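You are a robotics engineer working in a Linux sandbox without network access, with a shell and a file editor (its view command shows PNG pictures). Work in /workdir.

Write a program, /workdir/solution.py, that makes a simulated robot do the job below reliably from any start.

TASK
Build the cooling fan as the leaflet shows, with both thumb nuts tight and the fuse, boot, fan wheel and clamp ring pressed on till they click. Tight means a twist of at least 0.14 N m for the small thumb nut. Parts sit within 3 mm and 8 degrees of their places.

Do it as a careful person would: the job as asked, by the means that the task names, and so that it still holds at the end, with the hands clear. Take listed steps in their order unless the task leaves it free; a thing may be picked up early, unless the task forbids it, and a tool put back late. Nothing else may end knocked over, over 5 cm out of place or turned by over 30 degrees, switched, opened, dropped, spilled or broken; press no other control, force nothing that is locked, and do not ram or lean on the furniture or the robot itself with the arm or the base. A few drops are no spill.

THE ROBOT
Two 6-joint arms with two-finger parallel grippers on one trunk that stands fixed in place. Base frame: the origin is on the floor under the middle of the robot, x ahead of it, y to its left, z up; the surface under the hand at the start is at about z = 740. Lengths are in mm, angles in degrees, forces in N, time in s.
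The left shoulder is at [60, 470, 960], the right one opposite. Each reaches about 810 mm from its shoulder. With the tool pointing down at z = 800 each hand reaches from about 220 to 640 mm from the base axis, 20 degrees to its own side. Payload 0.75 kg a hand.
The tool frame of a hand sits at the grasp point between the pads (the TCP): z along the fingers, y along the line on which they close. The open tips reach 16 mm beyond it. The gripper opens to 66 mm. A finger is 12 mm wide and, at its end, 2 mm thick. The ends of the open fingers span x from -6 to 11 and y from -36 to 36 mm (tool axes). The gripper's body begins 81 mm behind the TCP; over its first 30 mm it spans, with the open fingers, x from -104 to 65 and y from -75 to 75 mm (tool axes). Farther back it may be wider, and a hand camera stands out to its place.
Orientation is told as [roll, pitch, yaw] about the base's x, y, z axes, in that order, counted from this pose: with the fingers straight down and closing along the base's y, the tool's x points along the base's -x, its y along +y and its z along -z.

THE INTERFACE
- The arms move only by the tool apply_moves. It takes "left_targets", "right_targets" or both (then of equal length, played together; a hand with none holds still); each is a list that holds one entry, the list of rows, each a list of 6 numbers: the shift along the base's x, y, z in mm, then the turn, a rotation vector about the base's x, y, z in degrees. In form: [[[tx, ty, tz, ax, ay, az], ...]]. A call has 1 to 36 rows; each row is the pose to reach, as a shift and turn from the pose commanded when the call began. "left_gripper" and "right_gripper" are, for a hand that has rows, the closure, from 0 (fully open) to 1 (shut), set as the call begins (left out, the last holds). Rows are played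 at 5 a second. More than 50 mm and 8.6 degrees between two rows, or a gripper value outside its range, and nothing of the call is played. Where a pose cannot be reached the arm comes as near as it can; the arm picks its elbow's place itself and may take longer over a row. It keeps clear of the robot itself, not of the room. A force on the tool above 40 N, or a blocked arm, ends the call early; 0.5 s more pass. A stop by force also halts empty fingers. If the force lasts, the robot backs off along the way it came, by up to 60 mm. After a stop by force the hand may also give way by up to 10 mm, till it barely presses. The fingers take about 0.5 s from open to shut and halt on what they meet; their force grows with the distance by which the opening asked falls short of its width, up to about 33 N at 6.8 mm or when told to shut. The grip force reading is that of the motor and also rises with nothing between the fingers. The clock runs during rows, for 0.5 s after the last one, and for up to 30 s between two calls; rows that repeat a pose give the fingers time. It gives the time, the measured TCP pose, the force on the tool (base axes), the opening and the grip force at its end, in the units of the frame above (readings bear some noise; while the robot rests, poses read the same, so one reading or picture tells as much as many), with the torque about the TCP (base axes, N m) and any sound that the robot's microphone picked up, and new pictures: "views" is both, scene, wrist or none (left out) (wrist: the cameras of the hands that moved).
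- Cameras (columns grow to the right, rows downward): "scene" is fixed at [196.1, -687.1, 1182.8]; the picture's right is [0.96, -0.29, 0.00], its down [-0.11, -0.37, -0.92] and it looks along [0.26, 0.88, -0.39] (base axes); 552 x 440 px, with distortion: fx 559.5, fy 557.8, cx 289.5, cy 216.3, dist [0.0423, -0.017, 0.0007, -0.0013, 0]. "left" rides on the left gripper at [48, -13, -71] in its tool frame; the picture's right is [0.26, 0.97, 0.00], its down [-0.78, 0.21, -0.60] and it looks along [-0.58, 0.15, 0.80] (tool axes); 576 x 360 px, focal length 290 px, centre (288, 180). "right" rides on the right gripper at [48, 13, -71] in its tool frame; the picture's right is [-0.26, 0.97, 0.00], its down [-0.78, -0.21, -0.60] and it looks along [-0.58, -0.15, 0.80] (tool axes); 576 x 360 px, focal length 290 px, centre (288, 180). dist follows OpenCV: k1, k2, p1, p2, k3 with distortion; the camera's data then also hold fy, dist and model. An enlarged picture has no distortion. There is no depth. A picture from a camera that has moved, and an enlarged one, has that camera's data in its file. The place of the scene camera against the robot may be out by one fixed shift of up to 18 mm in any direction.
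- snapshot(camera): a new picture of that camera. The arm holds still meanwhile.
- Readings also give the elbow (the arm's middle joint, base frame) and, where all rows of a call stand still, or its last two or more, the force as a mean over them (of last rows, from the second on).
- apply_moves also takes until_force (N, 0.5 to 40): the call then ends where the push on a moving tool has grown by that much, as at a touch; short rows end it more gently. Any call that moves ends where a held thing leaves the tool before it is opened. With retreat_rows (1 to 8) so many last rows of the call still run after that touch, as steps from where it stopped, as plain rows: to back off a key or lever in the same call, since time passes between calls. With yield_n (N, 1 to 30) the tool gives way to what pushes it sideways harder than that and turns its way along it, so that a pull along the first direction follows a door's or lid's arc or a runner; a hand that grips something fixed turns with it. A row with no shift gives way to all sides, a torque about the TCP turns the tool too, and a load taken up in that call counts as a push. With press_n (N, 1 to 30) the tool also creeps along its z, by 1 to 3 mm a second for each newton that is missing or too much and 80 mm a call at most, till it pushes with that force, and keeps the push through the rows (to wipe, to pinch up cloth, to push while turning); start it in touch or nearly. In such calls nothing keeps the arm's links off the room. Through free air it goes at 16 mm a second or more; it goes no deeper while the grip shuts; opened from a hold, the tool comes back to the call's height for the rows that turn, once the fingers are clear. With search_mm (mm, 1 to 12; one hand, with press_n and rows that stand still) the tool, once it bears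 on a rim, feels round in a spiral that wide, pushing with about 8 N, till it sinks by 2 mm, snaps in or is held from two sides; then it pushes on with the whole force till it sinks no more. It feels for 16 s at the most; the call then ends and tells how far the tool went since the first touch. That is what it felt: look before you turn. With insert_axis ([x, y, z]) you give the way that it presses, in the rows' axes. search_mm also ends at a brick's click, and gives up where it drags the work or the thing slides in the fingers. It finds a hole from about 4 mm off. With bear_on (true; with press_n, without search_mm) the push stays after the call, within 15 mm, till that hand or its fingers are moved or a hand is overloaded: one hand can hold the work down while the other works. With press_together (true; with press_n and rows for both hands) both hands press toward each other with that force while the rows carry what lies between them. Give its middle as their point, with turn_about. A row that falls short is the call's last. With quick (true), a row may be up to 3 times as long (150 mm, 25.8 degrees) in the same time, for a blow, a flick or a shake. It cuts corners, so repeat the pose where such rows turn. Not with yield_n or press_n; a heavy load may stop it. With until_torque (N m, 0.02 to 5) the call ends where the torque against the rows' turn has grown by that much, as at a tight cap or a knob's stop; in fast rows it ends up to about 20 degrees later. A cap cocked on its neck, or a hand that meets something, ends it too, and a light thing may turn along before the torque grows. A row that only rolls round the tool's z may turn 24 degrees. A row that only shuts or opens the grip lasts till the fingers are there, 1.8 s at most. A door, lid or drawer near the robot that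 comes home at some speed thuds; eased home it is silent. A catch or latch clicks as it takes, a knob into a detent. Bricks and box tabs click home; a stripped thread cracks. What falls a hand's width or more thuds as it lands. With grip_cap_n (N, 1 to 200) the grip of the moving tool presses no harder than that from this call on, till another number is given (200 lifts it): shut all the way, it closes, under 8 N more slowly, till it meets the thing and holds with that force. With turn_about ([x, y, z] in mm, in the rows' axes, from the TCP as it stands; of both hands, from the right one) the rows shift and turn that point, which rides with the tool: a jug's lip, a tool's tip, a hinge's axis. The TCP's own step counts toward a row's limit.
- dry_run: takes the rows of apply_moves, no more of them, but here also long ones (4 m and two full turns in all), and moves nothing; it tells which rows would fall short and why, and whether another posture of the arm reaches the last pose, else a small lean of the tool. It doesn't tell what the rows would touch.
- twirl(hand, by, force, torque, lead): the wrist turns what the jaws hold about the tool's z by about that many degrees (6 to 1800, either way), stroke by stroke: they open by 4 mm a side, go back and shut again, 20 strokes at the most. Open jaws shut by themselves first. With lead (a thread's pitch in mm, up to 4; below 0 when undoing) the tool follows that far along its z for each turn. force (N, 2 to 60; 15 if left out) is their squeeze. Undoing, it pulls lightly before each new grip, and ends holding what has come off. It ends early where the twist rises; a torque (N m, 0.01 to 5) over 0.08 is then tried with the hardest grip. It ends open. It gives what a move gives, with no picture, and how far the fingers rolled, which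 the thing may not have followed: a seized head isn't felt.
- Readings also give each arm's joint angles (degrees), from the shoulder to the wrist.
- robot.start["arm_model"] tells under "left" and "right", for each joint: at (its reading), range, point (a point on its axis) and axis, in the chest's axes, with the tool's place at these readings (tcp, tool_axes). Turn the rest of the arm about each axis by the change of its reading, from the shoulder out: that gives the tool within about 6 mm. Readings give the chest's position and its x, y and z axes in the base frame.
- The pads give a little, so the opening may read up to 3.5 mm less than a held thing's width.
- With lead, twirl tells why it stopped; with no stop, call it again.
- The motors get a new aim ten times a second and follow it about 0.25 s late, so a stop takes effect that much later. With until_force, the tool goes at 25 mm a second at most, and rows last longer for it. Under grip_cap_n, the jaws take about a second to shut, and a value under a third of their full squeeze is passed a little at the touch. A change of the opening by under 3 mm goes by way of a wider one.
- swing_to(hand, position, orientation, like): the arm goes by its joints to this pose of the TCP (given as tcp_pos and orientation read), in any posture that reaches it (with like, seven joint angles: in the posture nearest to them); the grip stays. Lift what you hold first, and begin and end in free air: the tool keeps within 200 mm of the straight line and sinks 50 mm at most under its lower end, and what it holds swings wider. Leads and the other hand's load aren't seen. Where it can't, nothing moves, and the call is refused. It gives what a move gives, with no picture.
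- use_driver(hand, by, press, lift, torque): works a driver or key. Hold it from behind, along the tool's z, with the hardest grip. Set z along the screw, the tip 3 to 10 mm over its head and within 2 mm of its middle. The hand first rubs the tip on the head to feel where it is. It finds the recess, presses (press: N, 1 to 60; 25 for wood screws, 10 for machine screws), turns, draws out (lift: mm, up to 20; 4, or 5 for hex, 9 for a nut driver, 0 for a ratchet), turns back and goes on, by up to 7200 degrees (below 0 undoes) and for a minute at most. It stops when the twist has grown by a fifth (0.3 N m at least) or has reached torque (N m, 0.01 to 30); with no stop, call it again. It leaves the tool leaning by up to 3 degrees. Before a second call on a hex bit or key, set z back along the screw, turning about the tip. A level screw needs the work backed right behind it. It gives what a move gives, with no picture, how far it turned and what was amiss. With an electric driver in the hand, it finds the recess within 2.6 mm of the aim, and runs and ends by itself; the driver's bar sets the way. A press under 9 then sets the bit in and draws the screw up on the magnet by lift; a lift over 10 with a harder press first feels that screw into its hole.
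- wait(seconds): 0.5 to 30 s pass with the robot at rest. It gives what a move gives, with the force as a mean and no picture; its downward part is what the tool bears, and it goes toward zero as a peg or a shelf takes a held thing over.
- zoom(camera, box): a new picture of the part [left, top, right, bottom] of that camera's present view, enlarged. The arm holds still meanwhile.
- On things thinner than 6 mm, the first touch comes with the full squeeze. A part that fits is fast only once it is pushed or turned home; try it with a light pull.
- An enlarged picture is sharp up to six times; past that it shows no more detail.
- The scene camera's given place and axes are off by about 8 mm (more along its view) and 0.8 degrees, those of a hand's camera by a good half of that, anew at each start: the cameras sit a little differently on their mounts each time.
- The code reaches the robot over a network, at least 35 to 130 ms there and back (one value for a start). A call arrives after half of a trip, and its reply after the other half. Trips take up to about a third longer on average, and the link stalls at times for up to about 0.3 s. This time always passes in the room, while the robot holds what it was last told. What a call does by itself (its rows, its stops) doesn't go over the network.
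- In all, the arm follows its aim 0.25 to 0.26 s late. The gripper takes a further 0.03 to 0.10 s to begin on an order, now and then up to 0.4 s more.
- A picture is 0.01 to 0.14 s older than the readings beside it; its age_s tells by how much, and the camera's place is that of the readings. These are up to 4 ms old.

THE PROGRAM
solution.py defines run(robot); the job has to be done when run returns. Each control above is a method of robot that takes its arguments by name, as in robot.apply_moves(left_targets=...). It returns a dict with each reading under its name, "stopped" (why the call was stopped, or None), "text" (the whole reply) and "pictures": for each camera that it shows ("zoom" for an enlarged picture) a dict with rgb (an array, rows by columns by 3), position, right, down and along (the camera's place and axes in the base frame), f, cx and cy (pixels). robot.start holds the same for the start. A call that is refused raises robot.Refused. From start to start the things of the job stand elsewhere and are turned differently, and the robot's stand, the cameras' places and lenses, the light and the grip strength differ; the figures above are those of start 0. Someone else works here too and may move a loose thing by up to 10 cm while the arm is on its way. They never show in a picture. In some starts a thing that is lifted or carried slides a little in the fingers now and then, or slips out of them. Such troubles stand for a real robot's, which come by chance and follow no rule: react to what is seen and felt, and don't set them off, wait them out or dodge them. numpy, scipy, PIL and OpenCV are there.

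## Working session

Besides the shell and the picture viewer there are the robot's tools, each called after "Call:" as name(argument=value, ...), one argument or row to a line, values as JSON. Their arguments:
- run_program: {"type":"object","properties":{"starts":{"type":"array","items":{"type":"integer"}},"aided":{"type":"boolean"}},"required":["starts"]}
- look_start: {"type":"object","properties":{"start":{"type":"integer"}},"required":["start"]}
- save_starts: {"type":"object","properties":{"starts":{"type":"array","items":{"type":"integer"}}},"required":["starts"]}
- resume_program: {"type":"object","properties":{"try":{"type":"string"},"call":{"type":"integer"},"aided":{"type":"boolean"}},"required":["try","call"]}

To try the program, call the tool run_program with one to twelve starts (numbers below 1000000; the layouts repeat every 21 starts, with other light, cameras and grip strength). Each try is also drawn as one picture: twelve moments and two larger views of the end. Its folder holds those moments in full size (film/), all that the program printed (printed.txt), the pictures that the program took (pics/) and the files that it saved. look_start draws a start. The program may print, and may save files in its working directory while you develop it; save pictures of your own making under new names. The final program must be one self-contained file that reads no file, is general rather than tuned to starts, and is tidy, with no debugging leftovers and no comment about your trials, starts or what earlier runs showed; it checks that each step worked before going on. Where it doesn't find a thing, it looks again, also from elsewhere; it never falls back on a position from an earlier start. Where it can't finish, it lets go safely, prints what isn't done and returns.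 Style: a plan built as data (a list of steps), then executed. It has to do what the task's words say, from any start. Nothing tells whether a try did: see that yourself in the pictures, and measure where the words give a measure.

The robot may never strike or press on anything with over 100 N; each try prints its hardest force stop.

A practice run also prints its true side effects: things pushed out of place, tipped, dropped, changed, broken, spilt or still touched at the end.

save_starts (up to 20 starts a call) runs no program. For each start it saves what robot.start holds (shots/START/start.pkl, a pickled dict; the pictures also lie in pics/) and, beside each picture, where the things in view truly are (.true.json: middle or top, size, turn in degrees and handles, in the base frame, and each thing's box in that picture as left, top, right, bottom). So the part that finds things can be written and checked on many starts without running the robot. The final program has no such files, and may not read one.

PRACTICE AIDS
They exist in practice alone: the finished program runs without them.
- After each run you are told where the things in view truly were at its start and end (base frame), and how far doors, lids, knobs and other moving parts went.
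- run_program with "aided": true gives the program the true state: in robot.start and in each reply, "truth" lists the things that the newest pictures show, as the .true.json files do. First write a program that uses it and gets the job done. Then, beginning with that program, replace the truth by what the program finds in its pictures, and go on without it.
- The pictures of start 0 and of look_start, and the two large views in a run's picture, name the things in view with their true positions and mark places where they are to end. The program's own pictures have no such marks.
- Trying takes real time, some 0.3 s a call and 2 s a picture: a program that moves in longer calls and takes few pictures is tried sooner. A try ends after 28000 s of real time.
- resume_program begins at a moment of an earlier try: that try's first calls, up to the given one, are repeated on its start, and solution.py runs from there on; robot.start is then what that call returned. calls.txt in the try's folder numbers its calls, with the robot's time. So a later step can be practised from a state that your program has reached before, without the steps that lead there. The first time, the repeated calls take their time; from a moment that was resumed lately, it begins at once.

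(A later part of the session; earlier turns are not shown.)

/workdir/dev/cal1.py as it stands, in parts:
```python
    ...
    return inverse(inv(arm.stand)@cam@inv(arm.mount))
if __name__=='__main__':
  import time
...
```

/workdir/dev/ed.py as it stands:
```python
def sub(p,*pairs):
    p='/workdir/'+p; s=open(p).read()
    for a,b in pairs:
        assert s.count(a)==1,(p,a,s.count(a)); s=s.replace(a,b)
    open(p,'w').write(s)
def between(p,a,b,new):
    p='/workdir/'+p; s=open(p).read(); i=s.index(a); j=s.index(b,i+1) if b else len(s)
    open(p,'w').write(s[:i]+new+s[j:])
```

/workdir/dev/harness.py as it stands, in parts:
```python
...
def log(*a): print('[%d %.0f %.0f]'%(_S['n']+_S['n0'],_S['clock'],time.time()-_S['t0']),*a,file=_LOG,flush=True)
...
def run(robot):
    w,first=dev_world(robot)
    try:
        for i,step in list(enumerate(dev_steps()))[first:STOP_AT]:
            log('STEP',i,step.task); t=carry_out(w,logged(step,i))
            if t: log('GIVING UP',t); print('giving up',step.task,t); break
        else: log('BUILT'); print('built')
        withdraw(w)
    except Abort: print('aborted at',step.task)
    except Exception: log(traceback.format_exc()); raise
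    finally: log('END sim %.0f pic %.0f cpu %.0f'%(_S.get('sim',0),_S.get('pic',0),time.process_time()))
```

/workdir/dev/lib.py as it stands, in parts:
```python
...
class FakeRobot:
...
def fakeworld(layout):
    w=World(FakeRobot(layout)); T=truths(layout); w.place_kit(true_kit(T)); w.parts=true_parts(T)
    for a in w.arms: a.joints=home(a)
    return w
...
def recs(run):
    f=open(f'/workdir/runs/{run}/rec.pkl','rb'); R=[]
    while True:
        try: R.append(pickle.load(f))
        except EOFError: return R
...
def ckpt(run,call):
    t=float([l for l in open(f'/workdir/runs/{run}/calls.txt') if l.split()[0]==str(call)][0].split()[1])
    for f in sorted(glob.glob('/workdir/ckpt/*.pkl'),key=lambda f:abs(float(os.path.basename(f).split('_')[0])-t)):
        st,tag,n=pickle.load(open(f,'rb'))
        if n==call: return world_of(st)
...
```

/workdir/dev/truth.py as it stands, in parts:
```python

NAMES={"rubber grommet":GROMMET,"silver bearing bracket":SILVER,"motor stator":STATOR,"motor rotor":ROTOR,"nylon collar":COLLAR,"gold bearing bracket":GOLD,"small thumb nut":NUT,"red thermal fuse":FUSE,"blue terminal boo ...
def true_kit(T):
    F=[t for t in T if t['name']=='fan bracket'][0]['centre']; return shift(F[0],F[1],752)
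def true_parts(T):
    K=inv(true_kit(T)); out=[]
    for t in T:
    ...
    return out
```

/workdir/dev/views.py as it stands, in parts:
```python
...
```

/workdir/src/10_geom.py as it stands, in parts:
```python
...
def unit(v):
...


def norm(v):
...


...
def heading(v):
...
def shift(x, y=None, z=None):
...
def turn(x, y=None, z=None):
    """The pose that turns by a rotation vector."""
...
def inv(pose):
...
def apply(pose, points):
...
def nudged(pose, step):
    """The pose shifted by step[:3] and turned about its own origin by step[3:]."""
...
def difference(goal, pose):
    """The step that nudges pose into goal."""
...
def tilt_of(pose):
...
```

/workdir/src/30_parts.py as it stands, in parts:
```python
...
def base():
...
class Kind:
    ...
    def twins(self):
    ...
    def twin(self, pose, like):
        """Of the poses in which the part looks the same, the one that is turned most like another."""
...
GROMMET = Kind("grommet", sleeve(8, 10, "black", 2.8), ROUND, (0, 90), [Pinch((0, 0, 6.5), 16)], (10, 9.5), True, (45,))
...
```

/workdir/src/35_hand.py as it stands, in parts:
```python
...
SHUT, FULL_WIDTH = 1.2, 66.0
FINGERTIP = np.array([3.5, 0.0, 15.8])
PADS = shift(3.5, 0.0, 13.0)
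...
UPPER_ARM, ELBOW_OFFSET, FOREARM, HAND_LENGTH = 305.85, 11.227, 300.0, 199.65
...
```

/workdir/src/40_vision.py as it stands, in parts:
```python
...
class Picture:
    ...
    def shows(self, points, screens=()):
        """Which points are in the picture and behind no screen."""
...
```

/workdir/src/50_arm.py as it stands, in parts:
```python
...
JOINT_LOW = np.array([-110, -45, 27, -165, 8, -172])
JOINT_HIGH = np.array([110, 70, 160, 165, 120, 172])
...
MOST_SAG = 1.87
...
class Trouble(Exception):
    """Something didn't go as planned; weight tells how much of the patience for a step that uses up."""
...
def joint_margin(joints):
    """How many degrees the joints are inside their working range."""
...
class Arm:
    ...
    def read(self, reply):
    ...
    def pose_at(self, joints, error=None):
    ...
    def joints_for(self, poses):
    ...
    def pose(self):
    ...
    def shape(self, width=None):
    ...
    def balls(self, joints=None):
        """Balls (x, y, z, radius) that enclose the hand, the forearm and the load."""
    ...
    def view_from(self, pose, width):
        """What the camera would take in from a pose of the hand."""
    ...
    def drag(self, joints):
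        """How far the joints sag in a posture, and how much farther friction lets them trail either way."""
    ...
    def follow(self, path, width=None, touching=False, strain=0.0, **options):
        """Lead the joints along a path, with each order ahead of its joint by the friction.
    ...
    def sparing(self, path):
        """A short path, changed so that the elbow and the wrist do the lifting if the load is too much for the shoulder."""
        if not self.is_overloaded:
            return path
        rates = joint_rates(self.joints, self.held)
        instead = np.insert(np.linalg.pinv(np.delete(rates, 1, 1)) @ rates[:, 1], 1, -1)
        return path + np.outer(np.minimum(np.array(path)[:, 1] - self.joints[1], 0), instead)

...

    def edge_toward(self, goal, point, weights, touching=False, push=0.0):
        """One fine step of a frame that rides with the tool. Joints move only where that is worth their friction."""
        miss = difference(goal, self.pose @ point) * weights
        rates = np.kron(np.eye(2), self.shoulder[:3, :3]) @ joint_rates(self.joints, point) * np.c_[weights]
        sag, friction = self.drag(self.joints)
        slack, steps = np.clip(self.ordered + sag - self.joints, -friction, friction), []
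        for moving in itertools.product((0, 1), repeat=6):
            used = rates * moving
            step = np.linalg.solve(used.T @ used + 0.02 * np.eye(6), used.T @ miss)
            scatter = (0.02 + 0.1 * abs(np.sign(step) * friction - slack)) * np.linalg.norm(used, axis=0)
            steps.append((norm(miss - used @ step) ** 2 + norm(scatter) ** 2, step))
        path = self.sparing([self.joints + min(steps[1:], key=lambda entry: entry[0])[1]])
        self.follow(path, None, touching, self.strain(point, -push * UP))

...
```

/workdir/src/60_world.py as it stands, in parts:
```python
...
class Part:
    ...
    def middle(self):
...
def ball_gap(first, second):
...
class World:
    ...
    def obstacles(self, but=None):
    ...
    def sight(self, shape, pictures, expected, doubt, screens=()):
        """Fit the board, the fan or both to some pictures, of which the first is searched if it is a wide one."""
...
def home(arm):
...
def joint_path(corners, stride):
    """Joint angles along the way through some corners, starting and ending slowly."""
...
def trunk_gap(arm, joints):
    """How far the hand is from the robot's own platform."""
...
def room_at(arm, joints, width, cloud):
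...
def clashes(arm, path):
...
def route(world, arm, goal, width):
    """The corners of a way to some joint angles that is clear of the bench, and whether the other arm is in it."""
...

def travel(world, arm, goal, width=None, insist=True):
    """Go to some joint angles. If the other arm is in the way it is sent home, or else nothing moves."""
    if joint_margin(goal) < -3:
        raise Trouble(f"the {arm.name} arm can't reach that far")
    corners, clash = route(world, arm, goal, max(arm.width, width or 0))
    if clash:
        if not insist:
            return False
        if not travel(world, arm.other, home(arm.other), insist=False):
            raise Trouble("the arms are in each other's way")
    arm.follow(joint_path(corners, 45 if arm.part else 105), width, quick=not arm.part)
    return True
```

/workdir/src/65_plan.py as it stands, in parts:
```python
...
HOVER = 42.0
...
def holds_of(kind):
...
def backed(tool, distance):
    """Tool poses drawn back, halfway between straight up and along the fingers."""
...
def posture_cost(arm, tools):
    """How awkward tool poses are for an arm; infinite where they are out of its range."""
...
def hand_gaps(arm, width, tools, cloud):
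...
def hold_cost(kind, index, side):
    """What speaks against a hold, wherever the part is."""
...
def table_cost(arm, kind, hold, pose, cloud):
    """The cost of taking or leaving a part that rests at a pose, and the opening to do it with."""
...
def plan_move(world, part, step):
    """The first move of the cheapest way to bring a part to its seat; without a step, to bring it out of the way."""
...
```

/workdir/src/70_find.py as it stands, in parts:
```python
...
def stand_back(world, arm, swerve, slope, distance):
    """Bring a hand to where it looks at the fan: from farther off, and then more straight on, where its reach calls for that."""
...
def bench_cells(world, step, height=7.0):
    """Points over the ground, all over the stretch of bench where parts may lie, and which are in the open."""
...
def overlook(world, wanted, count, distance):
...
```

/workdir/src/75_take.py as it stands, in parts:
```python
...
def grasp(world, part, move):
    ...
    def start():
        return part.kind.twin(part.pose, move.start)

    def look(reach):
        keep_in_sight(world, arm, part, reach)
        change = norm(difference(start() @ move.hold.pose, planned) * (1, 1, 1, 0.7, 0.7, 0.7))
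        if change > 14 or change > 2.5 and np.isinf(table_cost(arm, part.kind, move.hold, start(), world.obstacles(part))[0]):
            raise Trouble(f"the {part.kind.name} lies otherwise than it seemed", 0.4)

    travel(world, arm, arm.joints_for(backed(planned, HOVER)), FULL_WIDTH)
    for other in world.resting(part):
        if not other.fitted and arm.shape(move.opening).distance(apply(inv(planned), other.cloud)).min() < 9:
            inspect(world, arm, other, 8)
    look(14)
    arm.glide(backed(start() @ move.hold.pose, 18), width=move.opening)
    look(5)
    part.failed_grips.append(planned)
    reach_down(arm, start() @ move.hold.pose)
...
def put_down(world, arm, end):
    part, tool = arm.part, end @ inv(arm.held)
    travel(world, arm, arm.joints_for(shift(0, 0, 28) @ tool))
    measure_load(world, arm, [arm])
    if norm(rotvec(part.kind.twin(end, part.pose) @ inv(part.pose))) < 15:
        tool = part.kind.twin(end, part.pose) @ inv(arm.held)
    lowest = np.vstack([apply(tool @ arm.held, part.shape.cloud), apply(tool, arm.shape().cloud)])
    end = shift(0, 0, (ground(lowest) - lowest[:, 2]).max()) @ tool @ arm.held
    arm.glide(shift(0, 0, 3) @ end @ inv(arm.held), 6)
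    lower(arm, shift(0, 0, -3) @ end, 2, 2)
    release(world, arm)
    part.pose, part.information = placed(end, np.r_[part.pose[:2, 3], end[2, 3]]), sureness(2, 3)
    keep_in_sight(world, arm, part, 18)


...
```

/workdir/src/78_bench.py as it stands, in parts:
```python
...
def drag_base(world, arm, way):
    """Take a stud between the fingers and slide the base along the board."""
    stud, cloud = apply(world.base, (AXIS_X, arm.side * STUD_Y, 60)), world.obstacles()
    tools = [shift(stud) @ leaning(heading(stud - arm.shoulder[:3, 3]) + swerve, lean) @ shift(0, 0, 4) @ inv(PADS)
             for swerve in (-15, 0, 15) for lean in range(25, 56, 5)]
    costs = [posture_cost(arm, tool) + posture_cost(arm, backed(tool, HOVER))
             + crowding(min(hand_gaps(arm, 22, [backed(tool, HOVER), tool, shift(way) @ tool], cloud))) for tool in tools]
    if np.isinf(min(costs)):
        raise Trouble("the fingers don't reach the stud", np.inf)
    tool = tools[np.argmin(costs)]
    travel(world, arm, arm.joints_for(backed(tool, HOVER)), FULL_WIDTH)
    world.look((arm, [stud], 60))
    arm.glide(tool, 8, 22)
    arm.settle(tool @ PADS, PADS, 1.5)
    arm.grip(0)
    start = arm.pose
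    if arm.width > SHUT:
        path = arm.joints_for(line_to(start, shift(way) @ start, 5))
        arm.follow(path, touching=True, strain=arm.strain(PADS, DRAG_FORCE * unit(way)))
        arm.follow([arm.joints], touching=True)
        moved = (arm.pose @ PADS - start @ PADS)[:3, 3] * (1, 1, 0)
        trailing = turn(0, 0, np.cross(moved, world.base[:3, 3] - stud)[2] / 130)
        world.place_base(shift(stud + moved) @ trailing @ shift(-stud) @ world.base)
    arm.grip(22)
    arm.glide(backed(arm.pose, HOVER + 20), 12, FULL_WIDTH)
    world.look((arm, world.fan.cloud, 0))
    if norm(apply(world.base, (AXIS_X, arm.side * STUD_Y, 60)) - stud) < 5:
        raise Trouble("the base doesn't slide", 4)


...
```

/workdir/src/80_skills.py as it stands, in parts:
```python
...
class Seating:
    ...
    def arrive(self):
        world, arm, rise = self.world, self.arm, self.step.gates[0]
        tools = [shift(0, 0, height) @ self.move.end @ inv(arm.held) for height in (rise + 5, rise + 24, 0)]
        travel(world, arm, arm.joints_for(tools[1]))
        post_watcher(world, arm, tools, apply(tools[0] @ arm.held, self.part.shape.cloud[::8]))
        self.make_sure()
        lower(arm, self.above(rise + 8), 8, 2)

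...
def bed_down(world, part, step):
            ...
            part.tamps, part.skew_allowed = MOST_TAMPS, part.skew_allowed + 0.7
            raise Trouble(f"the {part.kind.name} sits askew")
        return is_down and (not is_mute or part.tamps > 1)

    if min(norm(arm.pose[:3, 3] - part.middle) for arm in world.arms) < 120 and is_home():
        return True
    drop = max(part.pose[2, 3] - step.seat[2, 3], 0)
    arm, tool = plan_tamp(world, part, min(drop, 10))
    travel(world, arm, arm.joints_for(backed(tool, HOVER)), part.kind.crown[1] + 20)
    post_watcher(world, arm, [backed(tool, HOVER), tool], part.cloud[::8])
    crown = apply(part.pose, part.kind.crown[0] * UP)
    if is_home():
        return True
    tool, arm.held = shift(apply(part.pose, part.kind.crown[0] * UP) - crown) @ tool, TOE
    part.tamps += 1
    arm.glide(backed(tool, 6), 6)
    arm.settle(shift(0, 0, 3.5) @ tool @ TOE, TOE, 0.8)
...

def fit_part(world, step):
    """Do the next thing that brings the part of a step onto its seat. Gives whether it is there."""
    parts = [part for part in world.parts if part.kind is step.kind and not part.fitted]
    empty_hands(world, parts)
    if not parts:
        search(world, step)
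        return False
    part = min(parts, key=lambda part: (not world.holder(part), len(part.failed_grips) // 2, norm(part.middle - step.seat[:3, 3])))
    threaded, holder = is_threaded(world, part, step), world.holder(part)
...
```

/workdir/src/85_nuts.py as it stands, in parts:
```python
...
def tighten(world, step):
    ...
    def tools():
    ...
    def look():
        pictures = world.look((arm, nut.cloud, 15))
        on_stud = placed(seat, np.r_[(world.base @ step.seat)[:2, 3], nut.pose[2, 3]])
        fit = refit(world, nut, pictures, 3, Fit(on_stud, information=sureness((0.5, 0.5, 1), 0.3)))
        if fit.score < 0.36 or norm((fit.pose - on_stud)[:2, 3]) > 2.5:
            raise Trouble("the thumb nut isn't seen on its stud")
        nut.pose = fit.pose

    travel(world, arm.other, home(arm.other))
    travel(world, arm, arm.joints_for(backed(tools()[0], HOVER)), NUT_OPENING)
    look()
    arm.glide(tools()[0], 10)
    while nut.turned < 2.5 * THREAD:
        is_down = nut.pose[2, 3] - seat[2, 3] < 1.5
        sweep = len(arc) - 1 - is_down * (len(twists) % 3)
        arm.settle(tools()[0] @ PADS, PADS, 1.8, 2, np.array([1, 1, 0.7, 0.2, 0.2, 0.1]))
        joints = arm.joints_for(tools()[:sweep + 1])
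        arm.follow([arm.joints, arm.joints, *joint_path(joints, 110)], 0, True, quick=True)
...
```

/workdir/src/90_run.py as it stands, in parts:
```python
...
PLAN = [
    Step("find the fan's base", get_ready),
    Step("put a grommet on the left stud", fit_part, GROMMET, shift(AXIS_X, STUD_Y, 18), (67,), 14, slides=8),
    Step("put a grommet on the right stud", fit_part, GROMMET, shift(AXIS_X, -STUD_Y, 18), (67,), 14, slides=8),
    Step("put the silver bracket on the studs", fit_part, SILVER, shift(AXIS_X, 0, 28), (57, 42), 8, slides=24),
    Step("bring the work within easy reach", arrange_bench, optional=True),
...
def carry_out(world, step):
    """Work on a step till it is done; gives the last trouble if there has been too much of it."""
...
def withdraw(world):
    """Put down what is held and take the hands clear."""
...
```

View /workdir/runs/041_start5/film.png

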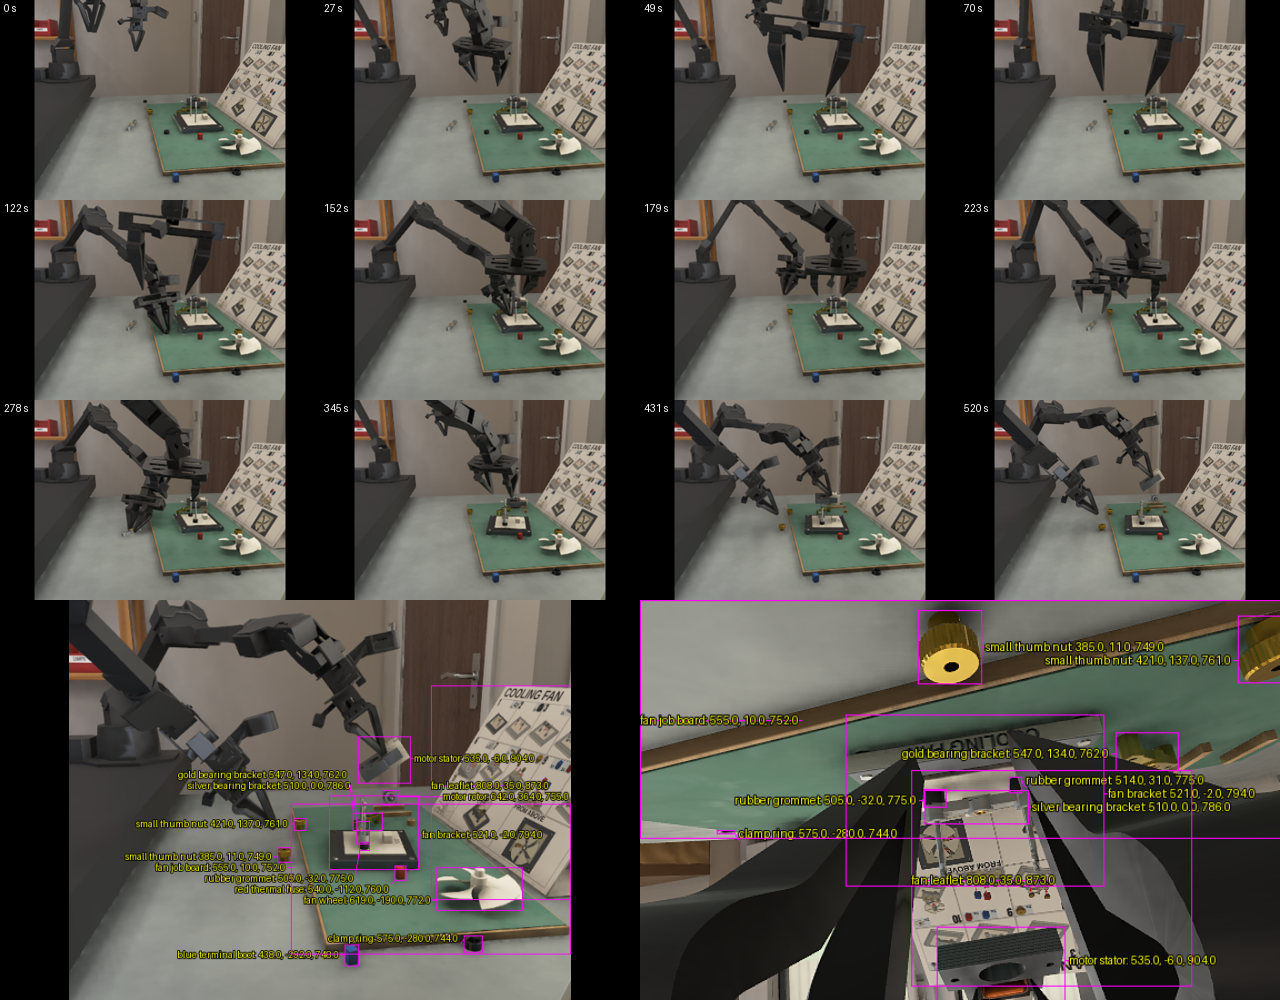

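```bash
cd /workdir/dev; export OMP_NUM_THREADS=1; python - <<'EOF'
from lib import *
for c in (473,478,484):
    w=ckpt('041_start5',c); l,r=w.arms; st=PLAN[5]; m=plan_move(w,l.part,st)
    goal=l.joints_for(shift(0,0,st.gates[0]+24)@m.end@inv(l.held))
    corners,clash=route(w,l,goal,l.width); print(c,clash,l.joints.round(1),l.drag(l.joints)[0][1].round(2),l.ordered.round(1))
    for j in joint_path(corners,45)[:9]: print('   ',j.round(1),l.pose_at(j)[:3,3].round(),round(ball_gap(l.balls(j),r.balls())),l.drag(j)[0][1].round(2))
R=recs('041_start5')
for x in R:
    if 463<=x['n']<=489: print(x['n'],x['q0'].round(1)[:3],x['path'][-1].round(1)[:3],x['q1'].round(1)[:3],x['o1'].round(1)[:3],x['F'].round())
EOF
```

```text
473 False [-52.9  55.4  36.1  21.6  66.9 -46. ] 2.03 [-52.9  54.6  34.7  21.5  67.2 -45.6]
    [-52.9  55.4  35.   21.5  67.9 -45.5] [-51. -18. 154.] 11 2.03
    [-52.9  55.5  32.9  21.2  69.7 -44.7] [-51. -18. 164.] 12 2.03
    [-52.7  55.3  31.4  21.2  70.7 -44. ] [-49. -17. 175.] 15 2.03
    [-52.3  53.6  35.4  22.4  66.3 -45.2] [-41. -16. 175.] 20 2.02
    [-51.8  51.9  39.4  23.6  61.9 -46.4] [-35. -15. 175.] 25 2.02
    [-51.6  51.4  42.5  24.6  58.5 -47.8] [-32. -14. 166.] 26 2.01
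    [-51.6  51.8  44.4  25.2  56.5 -49. ] [-32. -14. 152.] 26 2.01
    [-51.6  52.   45.3  25.5  55.5 -49.6] [-32. -14. 146.] 25 2.01
478 False [-51.9  56.8  31.   21.5  70.  -43.5] 2.04 [-51.9  55.8  30.1  21.8  69.8 -43.3]
    [-51.9  56.4  32.   21.7  69.  -43.9] [-39. -12. 161.] 22 2.03
    [-51.8  55.6  34.4  22.4  66.5 -44.9] [-37. -13. 158.] 23 2.03
    [-51.7  54.4  38.1  23.5  62.7 -46.5] [-34. -13. 154.] 25 2.03
    [-51.7  53.1  41.9  24.6  58.9 -48.2] [-33. -14. 150.] 26 2.02
    [-51.6  52.3  44.3  25.2  56.5 -49.2] [-32. -14. 147.] 27 2.01
    [-51.6  52.   45.3  25.5  55.4 -49.6] [-32. -14. 146.] 25 2.01
484 False [-51.6  59.1  28.5  22.1  71.  -43.4] 2.05 [-51.6  58.4  27.   22.2  71.4 -43.3]
    [-51.6  58.7  29.4  22.3  70.1 -43.7] [-34. -10. 151.] 27 2.05
    [-51.6  57.8  31.5  22.7  68.3 -44.5] [-33. -11. 150.] 27 2.04
    [-51.6  56.4  34.9  23.4  65.1 -45.8] [-32. -12. 149.] 28 2.04
    [-51.6  54.7  38.9  24.2  61.4 -47.3] [-31. -13. 148.] 28 2.03
    [-51.6  53.2  42.3  24.9  58.2 -48.5] [-31. -14. 147.] 28 2.02
    [-51.6  52.4  44.4  25.3  56.3 -49.3] [-32. -14. 146.] 27 2.01
    [-51.6  52.   45.3  25.5  55.4 -49.6] [-32. -14. 146.] 26 2.01
463 [-51.3  53.8  50.3] [-51.3  54.   50.3] [-51.3  53.9  50.3] [-51.5  53.9  50.1] [-5.  6.  9.]
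466 [-51.4  53.9  50.3] [-51.4  53.9  47.3] [-51.4  54.4  48.3] [-51.5  53.6  46.3] [-1.  7. -3.]
467 [-51.4  54.4  48.3] [-51.4  54.4  45.4] [-51.4  55.1  45.8] [-51.5  53.9  44.1] [ 4. -1. -6.]
468 [-51.4  55.1  45.8] [-51.4  55.1  42.9] [-51.5  55.   43.7] [-51.6  53.8  41.7] [-4.  8. -4.]
469 [-51.5  55.   43.7] [-51.5  55.   40.9] [-52.6  54.9  40.7] [-51.9  53.8  39.4] [-8. 12. -4.]
470 [-52.6  54.9  40.7] [-52.6  54.9  38. ] [-52.9  54.7  38.2] [-52.6  53.7  36.7] [-9. 13. -5.]
475 [-51.9  55.3  39.3] [-51.9  55.3  36.5] [-51.9  55.4  34.7] [-51.8  54.8  34.9] [-9. 11. -5.]
480 [-51.6  56.7  39.7] [-51.6  56.7  37. ] [-51.6  57.4  35.6] [-51.6  56.5  35.3] [-3.  3. -4.]
481 [-51.6  57.4  35.6] [-51.6  57.4  32.9] [-51.6  57.4  30.8] [-51.6  56.5  31.3] [-10.  12.  -4.]
486 [-51.6  59.6  33.5] [-51.6  59.6  30.8] [-51.6  59.9  29.1] [-51.4  59.1  29.1] [-8. 11. -4.]
487 [-51.6  59.9  29.1] [-51.6  60.3  25.5] [-51.7  61.9  20.9] [-51.5  60.   23.9] [-7.  9. -4.]
```

```bash
cd /workdir; python - <<'EOF'
exec(open('/workdir/dev/ed.py').read())
between('src/60_world.py','def travel(world, arm, goal, width=None, insist=True):',None,'''def way_out(world, arm, plight):
    """Joint angles that lead, clear of the bench, as far out of a plight as can be. That is a function of the joint angles."""
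    cloud, path = world.obstacles()[::3], [arm.joints]
    room, margin = min(room_at(arm, arm.joints, arm.width, cloud) - 1, 14), min(joint_margin(arm.joints), 0)
    steps = np.array(list(itertools.product((0, -2, 2), (0,) if arm.is_overloaded else (0, -2, 2), (0, -3, 3), [0], (0, -4, 4), [0])))
    while (left := plight(path[-1])) > 0 and len(path) < 40:
        for joints in sorted(path[-1] + steps, key=plight):
            if (plight(joints) < left and joint_margin(joints) >= margin and room_at(arm, joints, arm.width, cloud) > room
                    and not clashes(arm, [joints])):
                path.append(joints)
                break
        else:
            break
    return path


def make_way(world, arm):
    """Send an arm home. If the arms are too close for that, they first edge apart."""
    for mover in (arm, arm.other, arm):
        if travel(world, arm, home(arm), insist=False):
            return
        path = way_out(world, mover, lambda joints: 120 - ball_gap(mover.balls(joints), mover.other.balls()))
        mover.follow(joint_path([mover.joints, *path], 30))
    raise Trouble("the arms are in each other's way", 2)


def take_in(world, arm):
    """Bring a load that is too far out for the shoulder nearer, by the elbow and the wrist at first."""
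    path = way_out(world, arm, lambda joints: arm.drag(joints)[0][1] - MOST_SAG)
    arm.follow(joint_path([*path, path[-1] + 0.2 * (home(arm) - path[-1]) * (0, 1, 1, 0, 0, 0)], 25))


def travel(world, arm, goal, width=None, insist=True):
    """Go to some joint angles. If the other arm is in the way it is sent home, or else nothing moves."""
    if joint_margin(goal) < -3:
        raise Trouble(f"the {arm.name} arm can't reach that far")
    if arm.drag(arm.joints)[0][1] > MOST_SAG + 0.05:
        take_in(world, arm)
    corners, clash = route(world, arm, goal, max(arm.width, width or 0))
    if clash:
        if not insist:
            return False
        make_way(world, arm.other)
        corners, _ = route(world, arm, goal, max(arm.width, width or 0))
    arm.follow(joint_path(corners, 45 if arm.part else 105), width, quick=not arm.part)
    return True


def approach(world, arm, tools, width=None):
    """Go to the first of the tool poses of some work, with the other arm clear of all of them."""
    joints = arm.joints_for(tools)
    if min(ball_gap(arm.balls(each), arm.other.balls()) for each in joints) < 38:
        make_way(world, arm.other)
    travel(world, arm, joints[0], width)
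''')
sub('src/75_take.py',("travel(world, arm, arm.joints_for(backed(planned, HOVER)), FULL_WIDTH)","approach(world, arm, [backed(planned, HOVER), planned], FULL_WIDTH)"),
("travel(world, arm, arm.joints_for(shift(0, 0, 28) @ tool))","approach(world, arm, [shift(0, 0, 28) @ tool, tool])"))
sub('src/80_skills.py',("        travel(world, arm, arm.joints_for(tools[1]))\n","        approach(world, arm, tools[1:])\n"),
("travel(world, arm, arm.joints_for(backed(tool, HOVER)), part.kind.crown[1] + 20)","approach(world, arm, [backed(tool, HOVER), tool], part.kind.crown[1] + 20)"))
sub('src/78_bench.py',("travel(world, arm, arm.joints_for(backed(tool, HOVER)), FULL_WIDTH)","approach(world, arm, [backed(tool, HOVER), shift(way) @ tool], FULL_WIDTH)"))
sub('src/85_nuts.py',("    travel(world, arm.other, home(arm.other))\n","    make_way(world, arm.other)\n"))
sub('src/50_arm.py',("np.minimum(np.array(path)[:, 1] - self.joints[1], 0), instead)","np.minimum(np.array(path)[:, 1] - self.joints[1] + 0.1, 0), instead)"))
EOF
./build.sh dev/truth.py dev/harness.py; python dev/lint.py; cd dev; export OMP_NUM_THREADS=1; python - <<'EOF'
from lib import *
import time
for c in (473,478,484):
    w=ckpt('041_start5',c); l,r=w.arms; t=time.time()
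    p=way_out(w,r,lambda j:120-ball_gap(r.balls(j),l.balls())); print(c,len(p),p[-1].round(),ball_gap(r.balls(p[-1]),l.balls()).round(),round(time.time()-t,1))
    r.joints=p[-1]; print(route(w,r,home(r),r.width)[1]); r.joints=home(r); t=time.time()
    p=way_out(w,l,lambda j:l.drag(j)[0][1]-MOST_SAG); p.append(p[-1] + 0.2 * (home(l) - p[-1]) * (0, 1, 1, 0, 0, 0))
    for j in p[::3]+p[-2:]: print('   ',j.round(),l.pose_at(j)[:3,3].round(),l.drag(j)[0][1].round(2),round(room_at(l,j,l.width,w.obstacles())),round(tilt_of(l.pose_at(j)@l.held)))
    print(round(time.time()-t,1))
EOF
```

```text
2952 solution.py
undefined {}
unused [] long lines 4
473 4 [ 76.  49.  78. -48.  43.  96.] 77.0 0.2
True
    [-53.  55.  36.  22.  67. -46.] [-51. -17. 149.] 2.03 18 6
    [-55.  55.  36.  22.  79. -46.] [-87.   3. 140.] 1.98 15 17
    [-55.  55.  45.  22.  91. -46.] [-129.   65.   97.] 1.9 20 37
    [-55.  55.  48.  22.  95. -46.] [-144.   86.   89.] 1.86 19 43
    [-55.  39.  62.  22.  95. -46.] [-164.  116.  170.] 1.73 20 41
0.3
478 4 [ 76.  47.  81. -48.  47.  96.] 85.0 0.2
True
    [-52.  57.  31.  21.  70. -43.] [-40. -12. 162.] 2.04 20 6
    [-52.  57.  31.  21.  82. -43.] [-62.  22. 153.] 1.99 16 17
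    [-54.  57.  40.  21.  94. -43.] [-119.   66.  109.] 1.92 20 37
    [-56.  40.  60.  21. 102. -43.] [-181.  123.  176.] 1.72 20 48
    [-56.  57.  46.  21. 102. -43.] [-162.   93.   94.] 1.86 19 50
    [-56.  40.  60.  21. 102. -43.] [-181.  123.  176.] 1.72 20 48
0.3
484 6 [ 76.  45.  87. -48.  59.  96.] 91.0 0.3
True
    [-52.  59.  28.  22.  71. -43.] [-35.  -9. 151.] 2.05 20 7
    [-52.  42.  46.  22.  79. -43.] [-77.  49. 217.] 1.87 20 15
    [-52.  59.  28.  22.  79. -43.] [-49.  13. 145.] 2.02 14 14
    [-52.  42.  46.  22.  79. -43.] [-77.  49. 217.] 1.87 20 15
0.2
```

```bash
cd /workdir/dev; export OMP_NUM_THREADS=1; python - <<'EOF'
from lib import *
def ff(arm,path,width=None,**k): arm.joints=np.array(path)[-1]; print('  follow',arm.name,arm.joints.round(),round(ball_gap(arm.balls(),arm.other.balls())))
Arm.follow=ff
for c in (416,473,478,484):
    w=ckpt('041_start5',c); l,r=w.arms; print(c)
    try: make_way(w,r)
    except Trouble as e: print(e)
EOF
```

```text
416
  follow right [ 70.  47.  99. -48.  91.  96.] 128
  follow right [  8. -25. 118.   0.  70.   0.] 386
473
  follow right [ 76.  49.  78. -48.  43.  96.] 77
  follow left [-47.  55.  27.  22.  75. -46.] 125
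  follow right [  8. -25. 118.   0.  70.   0.] 358
478
  follow right [ 76.  47.  81. -48.  47.  96.] 85
  follow left [-46.  57.  28.  21.  82. -43.] 121
  follow right [  8. -25. 118.   0.  70.   0.] 366
484
  follow right [ 76.  45.  87. -48.  59.  96.] 91
  follow left [-46.  59.  28.  22.  75. -43.] 131
  follow right [  8. -25. 118.   0.  70.   0.] 369
```

```bash
cd /workdir/dev; sed -n 1,8p lib.py; sed -n 53,64p lib.py; cat > dry.py <<'EOF'
"""Kinematic dry run of the whole plan: no physics, perfect sight."""
import sys,time,traceback
from lib import *
S=sys.modules[World.__module__]
EV=[]; ST=dict(w=None,gap=999,close=0,rng=None,step=0)
def ev(s): EV.append('%d:%s'%(ST['step'],s))
def caller(): return [f.name for f in traceback.extract_stack()[:-2] if f.name not in('follow','glide','send','edge_toward','settle','ffollow','<module>','main','carry_out','fit_part')][-3:]
def ffollow(arm,path,width=None,touching=False,strain=0.0,**k):
    path=np.array(path); others=arm.other.balls()
    g=min(ball_gap(arm.balls(j),others) for j in path); m=joint_margin(path).min(); t=min(trunk_gap(arm,j) for j in path)
    if g<20: ev('gap%d%s'%(g,caller()))
    if m<-0.5: ev('margin%.1f J%d%s'%(m,np.minimum(path-JOINT_LOW,JOINT_HIGH-path).min(0).argmin(),caller()))
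    if t<-6: ev('trunk%d%s'%(t,caller()))
    last=arm.joints; up=0
    for j in path:
        if arm.drag(j)[0][1]>1.96: up+=max(last[1]-j[1],0)
        last=j
    if up>1.5: ev('overlift%.1f%s'%(up,caller()))
    arm.joints=np.clip(path[-1],JOINT_LOW-5,JOINT_HIGH+np.array([3,0,3,3,3,3])); fgrip(arm,width)
def fgrip(arm,width,**k):
    if width is not None: arm.width=width or ST['close']
    arm.squeeze=20; arm.force=np.zeros(3); arm.torque=np.array([0,0,.3]); arm.clicked=arm.other.clicked=True
Arm.follow=ffollow; Arm.grip=fgrip
def fpause(w,s=0):
    for a in w.arms:
        if a.part: a.part.pose=a.pose@a.held
World.pause=fpause; World.look=lambda w,*r:(fpause(w),[None]*len(r))[1]
Arm.zoom=lambda *a:None; Arm.mosaic=lambda *a:None
def fswing(arm,j): arm.joints=j; arm.order_is_known=True
Arm.swing_to=fswing
def jit(p,mm,deg): return nudged(p,ST['rng'].normal(size=6)*(mm,mm,0,deg/3,deg/3,deg))
def finspect(w,arm,part,reach):
    part.pose=jit(part.pose,.5,.7)
    if part.kind.slotted and tilt_of(part.pose)>45: part.slot_seen=True
    return True
S.inspect=finspect
def fload(w,arm,viewers):
    arm.held=PADS@turn(0,ST['rng'].normal()*1.2,0)@inv(PADS)@arm.held; fpause(w)
    if len(viewers)>1:
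        v=arm.other.view_from(arm.other.pose,arm.other.width); sh=v.shows(arm.part.cloud[::8],[(arm.shape(),arm.pose)]).mean()
        if sh<.15 or norm(v.eye-arm.part.middle)>460: ev('blind%.2f'%sh)
    return True
S.measure_load=fload
def fseat(w,part,step): part.pose=part.kind.twin(w.base@step.seat,part.pose); return 0 if part.tamps or ST['rng'].random()>.3 else 5
S.check_seat=fseat
S.refit=lambda w,part,pics,reach,prior: replace(prior,score=.8)
def fslot(part,*a): part.slot_seen=True; return turn(0,0,90*ST['rng'].integers(2))
S.read_slot=fslot
og=S.grasp
def fgrasp(w,part,move): ST['close']=move.hold.pinch.width-.6; og(w,part,move); ST['n']+=1
S.grasp=fgrasp
ot=S.plan_strokes
def fstr(*a): ST['close']=21; return ot(*a)
S.plan_strokes=fstr
od=S.drag_base
def fdrag(w,arm,way): ST['close']=4; od(w,arm,way); ev('drag%s'%arm.name[0])
S.drag_base=fdrag
orec=S.recover
def frec(w):
    e=sys.exc_info()[1]; ev('TROUBLE %s %s'%(e,[x.name for x in traceback.extract_tb(e.__traceback__)][-3:])); orec(w)
S.recover=frec
World.lose=lambda w,p: ev('lost')
def main(s):
    rng=ST['rng']=np.random.default_rng(s); w=fakeworld(s%21); EV.clear(); t=time.time(); ST['n']=0; ST['step']=0
    for a in w.arms:
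        a.error[:9]=rng.normal(size=9)*np.r_[1.4,.4,.7,2.3,1.4,2,9,9,5]; a.order_is_known=True
        for x in ((-15, 44, 370), (20, 38, 330), (0, 30, 280)): stand_back(w,a,*x)
        travel(w,a,home(a))
    parts=w.parts; w.parts=[]; cells,io=bench_cells(w,30); cells=cells[io]
    try: overlook(w,cells[(abs(cells[:, 1]) < 390) & (cells[:, 0] > -300)], 8, 360)
    except Trouble as e: ev('SURVEY %s'%e)
    w.parts=parts
    for ST['step'],step in list(enumerate(PLAN))[1:]:
        tr=carry_out(w,step)
        if tr:
            ev('GIVEUP %s'%tr)
            if not step.optional: break
    withdraw(w)
    out=[k+('x%d'%n if n>1 else '') for k,n in ((k,len(list(g))) for k,g in itertools.groupby(EV))]
    print(s,'L%d'%(s%21),'%ds'%(time.time()-t),'grasps',ST['n'],' | '.join(out[:14]).replace("'",''),flush=True)
if __name__=='__main__':
    for s in map(int,sys.argv[1:]): main(s)
EOF
export OMP_NUM_THREADS=1; (timeout 550 python dry.py 0 1 2 3 4 5 6 7 8 9 10 > /tmp/p1.txt 2>&1 &  timeout 550 python dry.py 11 12 13 14 15 16 17 18 19 20 > /tmp/p2.txt 2>&1; wait); cat /tmp/p1.txt /tmp/p2.txt | cut -c1-600
```

```text
import glob,sys,pickle,time,os
sys.path.insert(0,'/workdir/dev')
import types
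_m=types.ModuleType('sol'); sys.modules['sol']=_m
for _f in sorted(glob.glob('/workdir/src/*.py')): exec(compile(open(_f).read(),_f,'exec'),_m.__dict__)
globals().update({k:v for k,v in _m.__dict__.items() if not k.startswith('__')})
from views import grid,zooms
np.set_printoptions(precision=2,suppress=True,linewidth=200)
def truths(s):
    out=[]
    for k in range(s%21,40,21):
      for f in glob.glob(f'/workdir/shots/{k}/pics/*.true.json'):
        d=json.load(open(f)); d=d if isinstance(d,list) else d.get('things',d)
        for t in d:
            if not any(o['name']==t['name'] and norm(np.subtract(o['centre'],t['centre']))<8 for o in out): out.append(t)
    return out
exec(open('/workdir/dev/truth.py').read())
SHAPES={n:k.shape for n,k in NAMES.items()}
class FakeRobot:
    def __init__(s,start=0): s.start=pickle.load(open(f'/workdir/shots/{start}/start.pkl','rb'))
0 L0 19s grasps 16 
1 L1 39s grasps 20 2:margin-0.8 J4[descend, slide_down, lower] | 2:margin-1.2 J4[descend, slide_down, lower]x2 | 2:margin-1.2 J4[slide_down, lower, wiggle]x4 | 2:margin-1.2 J4[descend, release] | 2:margin-2.8 J4[descend, release] | 3:margin-0.7 J4[grasp, approach, travel] | 4:dragr
2 L2 54s grasps 23 4:dragl
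3 L3 25s grasps 17 
4 L4 18s grasps 14 
5 L5 19s grasps 15 4:dragr
6 L6 16s grasps 13 
7 L7 28s grasps 16 4:dragl
8 L8 5s grasps 1 2:lost | 2:TROUBLE there is no way to take the grommet [carry_out, fit_part, make_room] | 2:lost | 2:TROUBLE there is no way to take the grommet [carry_out, fit_part, make_room] | 2:lost | 2:TROUBLE there is no way to take the grommet [carry_out, fit_part, make_room] | 2:lost | 2:TROUBLE there is no way to take the grommet [carry_out, fit_part, make_room] | 2:GIVEUP there is no way to take the grommet
9 L9 41s grasps 16 4:dragr
10 L10 28s grasps 14 
11 L11 25s grasps 16 
12 L12 17s grasps 15 
13 L13 18s grasps 15 
14 L14 27s grasps 16 4:dragr | 5:overlift3.1[pick, draw_nearer] | 5:overlift2.0[pick, draw_nearer]
15 L15 31s grasps 16 
16 L16 17s grasps 15 
17 L17 16s grasps 13 
18 L18 21s grasps 17 4:dragl
19 L19 23s grasps 16 4:dragl
20 L20 46s grasps 14 4:dragr
```

```bash
cd /workdir/dev; export OMP_NUM_THREADS=1; python - <<'EOF'
from lib import *
w=fakeworld(8); rng=np.random.default_rng(8)
for a in w.arms: a.error[:9]=rng.normal(size=9)*np.r_[1.4,.4,.7,2.3,1.4,2,9,9,5]; print(a.error[:9])
for p in w.parts: print(p.kind.name,apply(inv(w.robot_base),p.middle).round(),round(tilt_of(p.pose)),end='; ')
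print()
p=min([p for p in w.parts if p.kind is GROMMET],key=lambda p:p.middle[0]); cloud=w.obstacles(p)
for arm in w.arms:
  R=[]
  for tw in GROMMET.twins:
    for h in holds_of(GROMMET):
        T=p.pose@tw@h.pose
        if T[2,2]<-.5:
            c=max(posture_cost(arm,T),posture_cost(arm,backed(T,HOVER)))
            if np.isfinite(c): R.append((min(trunk_gap(arm,arm.joints_for(backed(T,d))) for d in (0,42)),float(c),heading(T[:3,2]),180-tilt_of(T)))
  print(arm.name,np.array(sorted(R)[-4:]).round(1))
xs=[]
for L in range(21):
    w=fakeworld(L); q=min(w.parts,key=lambda p:p.middle[0]); xs.append((L,q.kind.name[:5],*apply(inv(w.robot_base),q.middle)[:2].round().astype(int).tolist()))
print(sorted(xs,key=lambda x:x[2])[:8])
EOF
ls ../runs | grep 021; cat ../runs/021*/printed.txt | head -40
```

```text
[-2.43 -0.53 -0.95 -0.81 -3.24 -0.38 -8.62  8.04  4.78]
[ 1.95  0.31 -0.04  1.98  2.11 -1.31  5.49 -0.38  7.2 ]
grommet [407. -23. 757.] 0; grommet [619.  18. 757.] 0; silver bracket [371. 253. 758.] 0; stator [489. 211. 770.] 11; rotor [327. 123. 781.] 0; collar [308.  72. 744.] 0; gold bracket [324.   6. 750.] 0; thumb nut [396.  14. 761.] 0; thumb nut [ 337. -208.  749.] 0; fuse [ 351. -124.  748.] 0; boot [ 430. -310.  748.] 0; fan wheel [ 609. -244.  772.] 0; clamp ring [ 398. -235.  756.] 0; 
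left [[ 187.6    4.6 -111.    55. ]
 [ 188.     4.5 -111.    55. ]
 [ 188.1    4.4 -111.    55. ]
 [ 189.     5.6 -111.    60. ]]
right [[209.8   4.9 144.   40. ]
 [209.9   5.1 144.   40. ]
 [210.    3.5 144.   35. ]
 [210.    3.7 144.   35. ]]
[(17, 'colla', 258, 128), (0, 'gromm', 273, 372), (4, 'clamp', 275, -245), (10, 'gromm', 295, -35), (3, 'silve', 297, 394), (6, 'thumb', 306, 119), (8, 'colla', 308, 72), (13, 'clamp', 315, 0)]
021_start7
```

```bash
cd /workdir/dev; export OMP_NUM_THREADS=1; python - <<'EOF'
from lib import *
for err in (0,1):
  w=fakeworld(8); rng=np.random.default_rng(8)
  for a in w.arms: a.error[:9]=err*rng.normal(size=9)*np.r_[1.4,.4,.7,2.3,1.4,2,9,9,5]
  p=max([p for p in w.parts if p.kind is GROMMET],key=lambda p:p.middle[0]); cloud=w.obstacles(p)
  for arm in w.arms:
    R=[]
    for tw in GROMMET.twins[:24]:
      for i,h in enumerate(holds_of(GROMMET)):
        T=p.pose@tw@h.pose
        if T[2,2]<-.5:
            c=max(posture_cost(arm,T),posture_cost(arm,backed(T,HOVER)))
            if np.isfinite(c): R.append((table_cost(arm,GROMMET,h,p.pose@tw,cloud)[0],float(c),hold_cost(GROMMET,i,arm.side),heading(T[:3,2]),180-tilt_of(T),*hand_gaps(arm,24,[T],cloud)))
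    print(arm.name,len(R),np.array(sorted(R)[:3]).round(1))
  t=time.time(); m=plan_move(w,p,PLAN[2]); print(m and (m.arm.name,m.is_last),time.time()-t)
EOF
```

```text
left 23 [[  0.4   5.2   0.  -33.   40.    1.1   3.7]
 [  0.5   5.3   0.  -48.   40.    1.1   3.1]
 [  7.1   3.5   0.  -33.   45.    0.9   0.7]]
right 0 []
('left', True) 0.9096314907073975
left 9 [[  inf   5.    0.  -33.   50.    0.8  -5.7]
 [  inf   5.6   0.  -48.   55.    0.   -9.1]
 [  inf   5.7   0.  -33.   55.    0.  -10.5]]
right 0 []
None 0.9172346591949463
```

```bash
cd /workdir/dev; python - <<'EOF'
s=open('dry.py').read()
s=s.replace("a.order_is_known=True\n        for x","a.order_is_known=True\n        if s>=2100: a.error[6:8]=(14 if s<4200 else -14)*unit(a.shoulder[:2,3])\n        for x")
open('dry.py','w').write(s)
EOF
export OMP_NUM_THREADS=1; (timeout 570 python dry.py $(seq 2100 2109) > /tmp/p1.txt 2>&1 &  timeout 570 python dry.py $(seq 2110 2120) > /tmp/p2.txt 2>&1; wait); cat /tmp/p1.txt /tmp/p2.txt | cut -c1-300
```

```text
2100 L0 29s grasps 16 
2101 L1 64s grasps 20 4:dragr
2102 L2 49s grasps 18 1:margin-0.9 J4[descend, slide_down, lower] | 1:margin-2.1 J4[descend, slide_down, lower] | 4:dragl | 5:overlift2.5[pick, draw_nearer]
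2103 L3 40s grasps 18 
2104 L4 23s grasps 14 
2105 L5 25s grasps 16 4:dragr
2106 L6 26s grasps 15 
2107 L7 41s grasps 18 4:dragl
2108 L8 3s grasps 1 2:lost | 2:TROUBLE there is no way to take the grommet [carry_out, fit_part, make_room] | 2:lost | 2:TROUBLE there is no way to take the grommet [carry_out, fit_part, make_room] | 2:lost | 2:TROUBLE there is no way to take the grommet [carry_out, fit_part, make_room] | 2:lost | 2
2109 L9 36s grasps 19 4:dragr
2110 L10 34s grasps 15 
2111 L11 36s grasps 16 
2112 L12 29s grasps 15 
2113 L13 28s grasps 15 
2114 L14 5s grasps 3 4:dragr | 5:lost | 5:TROUBLE there is no way to take the stator [carry_out, fit_part, make_room] | 5:lost | 5:TROUBLE there is no way to take the stator [carry_out, fit_part, make_room] | 5:lost | 5:TROUBLE there is no way to take the stator [carry_out, fit_part, make_room] | 5:
2115 L15 54s grasps 17 
2116 L16 33s grasps 16 6:margin-1.5 J4[fgrasp, grasp, reach_down]x3 | 6:margin-1.3 J4[pick] | 6:margin-1.7 J4[descend, start_on, lower] | 6:margin-2.9 J4[descend, start_on, lower] | 6:margin-4.3 J4[descend, start_on, lower] | 6:margin-4.7 J4[descend, start_on, lower]x3 | 6:margin-4.7 J4[start_on, lo
2117 L17 30s grasps 14 
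2118 L18 32s grasps 16 4:dragl | 15:lost | 15:TROUBLE there is no way to take the fan wheel [carry_out, fit_part, make_room] | 15:lost | 15:TROUBLE there is no way to take the fan wheel [carry_out, fit_part, make_room] | 15:lost | 15:TROUBLE there is no way to take the fan wheel [carry_out, fit_part
2119 L19 13s grasps 8 4:dragl | 9:lost | 9:TROUBLE there is no way to take the thumb nut [carry_out, fit_part, make_room] | 9:lost | 9:TROUBLE there is no way to take the thumb nut [carry_out, fit_part, make_room] | 9:lost | 9:TROUBLE there is no way to take the thumb nut [carry_out, fit_part, make_
2120 L20 40s grasps 16 4:dragr
```

```bash
cd /workdir/dev; export OMP_NUM_THREADS=1; python - <<'EOF'
from lib import *
import re
for run in '041_start3 041_start18 041_start5 040_start15 039_start14 038_start2 038_start32 036_start11 035_start9'.split():
    C=[int(l[1:].split()[0]) for l in open(f'/workdir/runs/{run}/log.txt') if 'CHECKPOINT' in l]
    w=ckpt(run,C[-1]); n=fakeworld(int(run.split('start')[1])%21); out=run
    if w is None: continue
    for a,b in zip(w.arms,n.arms):
        j=np.array([heading(-b.shoulder[:3,3]),64,32,0,40,0.]); d=difference(a.pose_at(j)@PADS,b.pose_at(j)@PADS); u=unit(-b.shoulder[:3,3]*(1,1,0))
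        wr=difference(a.pose_at(j)@shift(0,0,-HAND_LENGTH),b.pose_at(j)@shift(0,0,-HAND_LENGTH))
        out+=' | rad %.0f z %.0f wrist rad %.0f z %.0f %s'%(d[:3]@u,d[2],wr[:3]@u,wr[2],a.error[[1,2,4]].round(1))
    print(out)
print(FakeRobot(0).start['arm_model']['left'])
print(UPPER_ARM,FOREARM,HAND_LENGTH,ELBOW_OFFSET,PADS[:3,3],FINGERTIP)
EOF
```

```text
041_start3 | rad 1 z -4 wrist rad 5 z -1 [-0.  -0.1  1.3] | rad 2 z 2 wrist rad 1 z 1 [-0.9  0.4 -0.5]
041_start18 | rad 3 z -1 wrist rad 1 z -3 [-0.2  0.3 -0.6] | rad 2 z 1 wrist rad 1 z 0 [-1.1  0.9 -0.6]
041_start5 | rad -0 z -7 wrist rad 5 z -2 [ 0.2 -0.4  2.4] | rad 0 z 2 wrist rad -1 z 0 [ 0.1 -0.3 -0.6]
040_start15 | rad 1 z -0 wrist rad 1 z 1 [-0.7  0.6  0.2] | rad 2 z 3 wrist rad -4 z -3 [-0.1 -0.2 -1.8]
039_start14 | rad 0 z -5 wrist rad 2 z -3 [-0.3  0.6  0.8] | rad 2 z 1 wrist rad 0 z -0 [-0.8  0.6 -0.9]
038_start2 | rad 0 z 10 wrist rad -10 z -0 [-0.1 -0.7 -3.3] | rad 0 z 2 wrist rad 0 z 1 [-0.3  0.5 -0.1]
038_start32 | rad 3 z 2 wrist rad -1 z -2 [-0.4  0.7 -1.4] | rad -1 z -1 wrist rad -2 z -2 [-0.4 -0.2  0. ]
036_start11 | rad 4 z 3 wrist rad 1 z 0 [-0.6  0.9 -1.6] | rad 0 z -0 wrist rad -1 z -1 [-0.1 -0.2 -0.1]
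035_start9 | rad 2 z -2 wrist rad 5 z 0 [0. 0. 1.] | rad -1 z 7 wrist rad -4 z 5 [-0.6  0.1 -0.7]
{'at': [9.81, 3.01, 0.0, 86.6, 0.07, 91.23, 9.78], 'range': [[-175.0, 175.0], [-104.0, 70.0], [0.0, 0.0], [2.0, 178.0], [-175.0, 175.0], [-105.0, 126.0], [-175.0, 175.0]], 'point': [[60.0, 470.0, -48.0], [60.0, 470.0, 0.0], [60.0, 470.0, 0.0], [134.1, 457.2, 296.5], [331.2, 423.1, 297.8], [429.7, 406.0, 298.5], [428.2, 406.2, 193.8]], 'axis': [[0.0, 0.0, -1.0], [0.1705, 0.9854, 0.0], [0.0, 0.0, 0.0], [0.1705, 0.9854, 0.0], [-0.9853, 0.1705, -0.0069], [0.1705, 0.9854, -0.0012], [0.0145, -0.0013, 0.9999]], 'slides': [False, False, False, False, False, False, False], 'tcp': [426.9, 406.3, 98.8], 'tool_axes': [[-0.9999, -0.0001, 0.0137], [-0.0001, 1.0, 0.0013], [-0.0137, 0.0013, -0.9999]]}
305.85 300.0 199.65 11.227 [ 3.5  0.  13. ] [ 3.5  0.  15.8]
```

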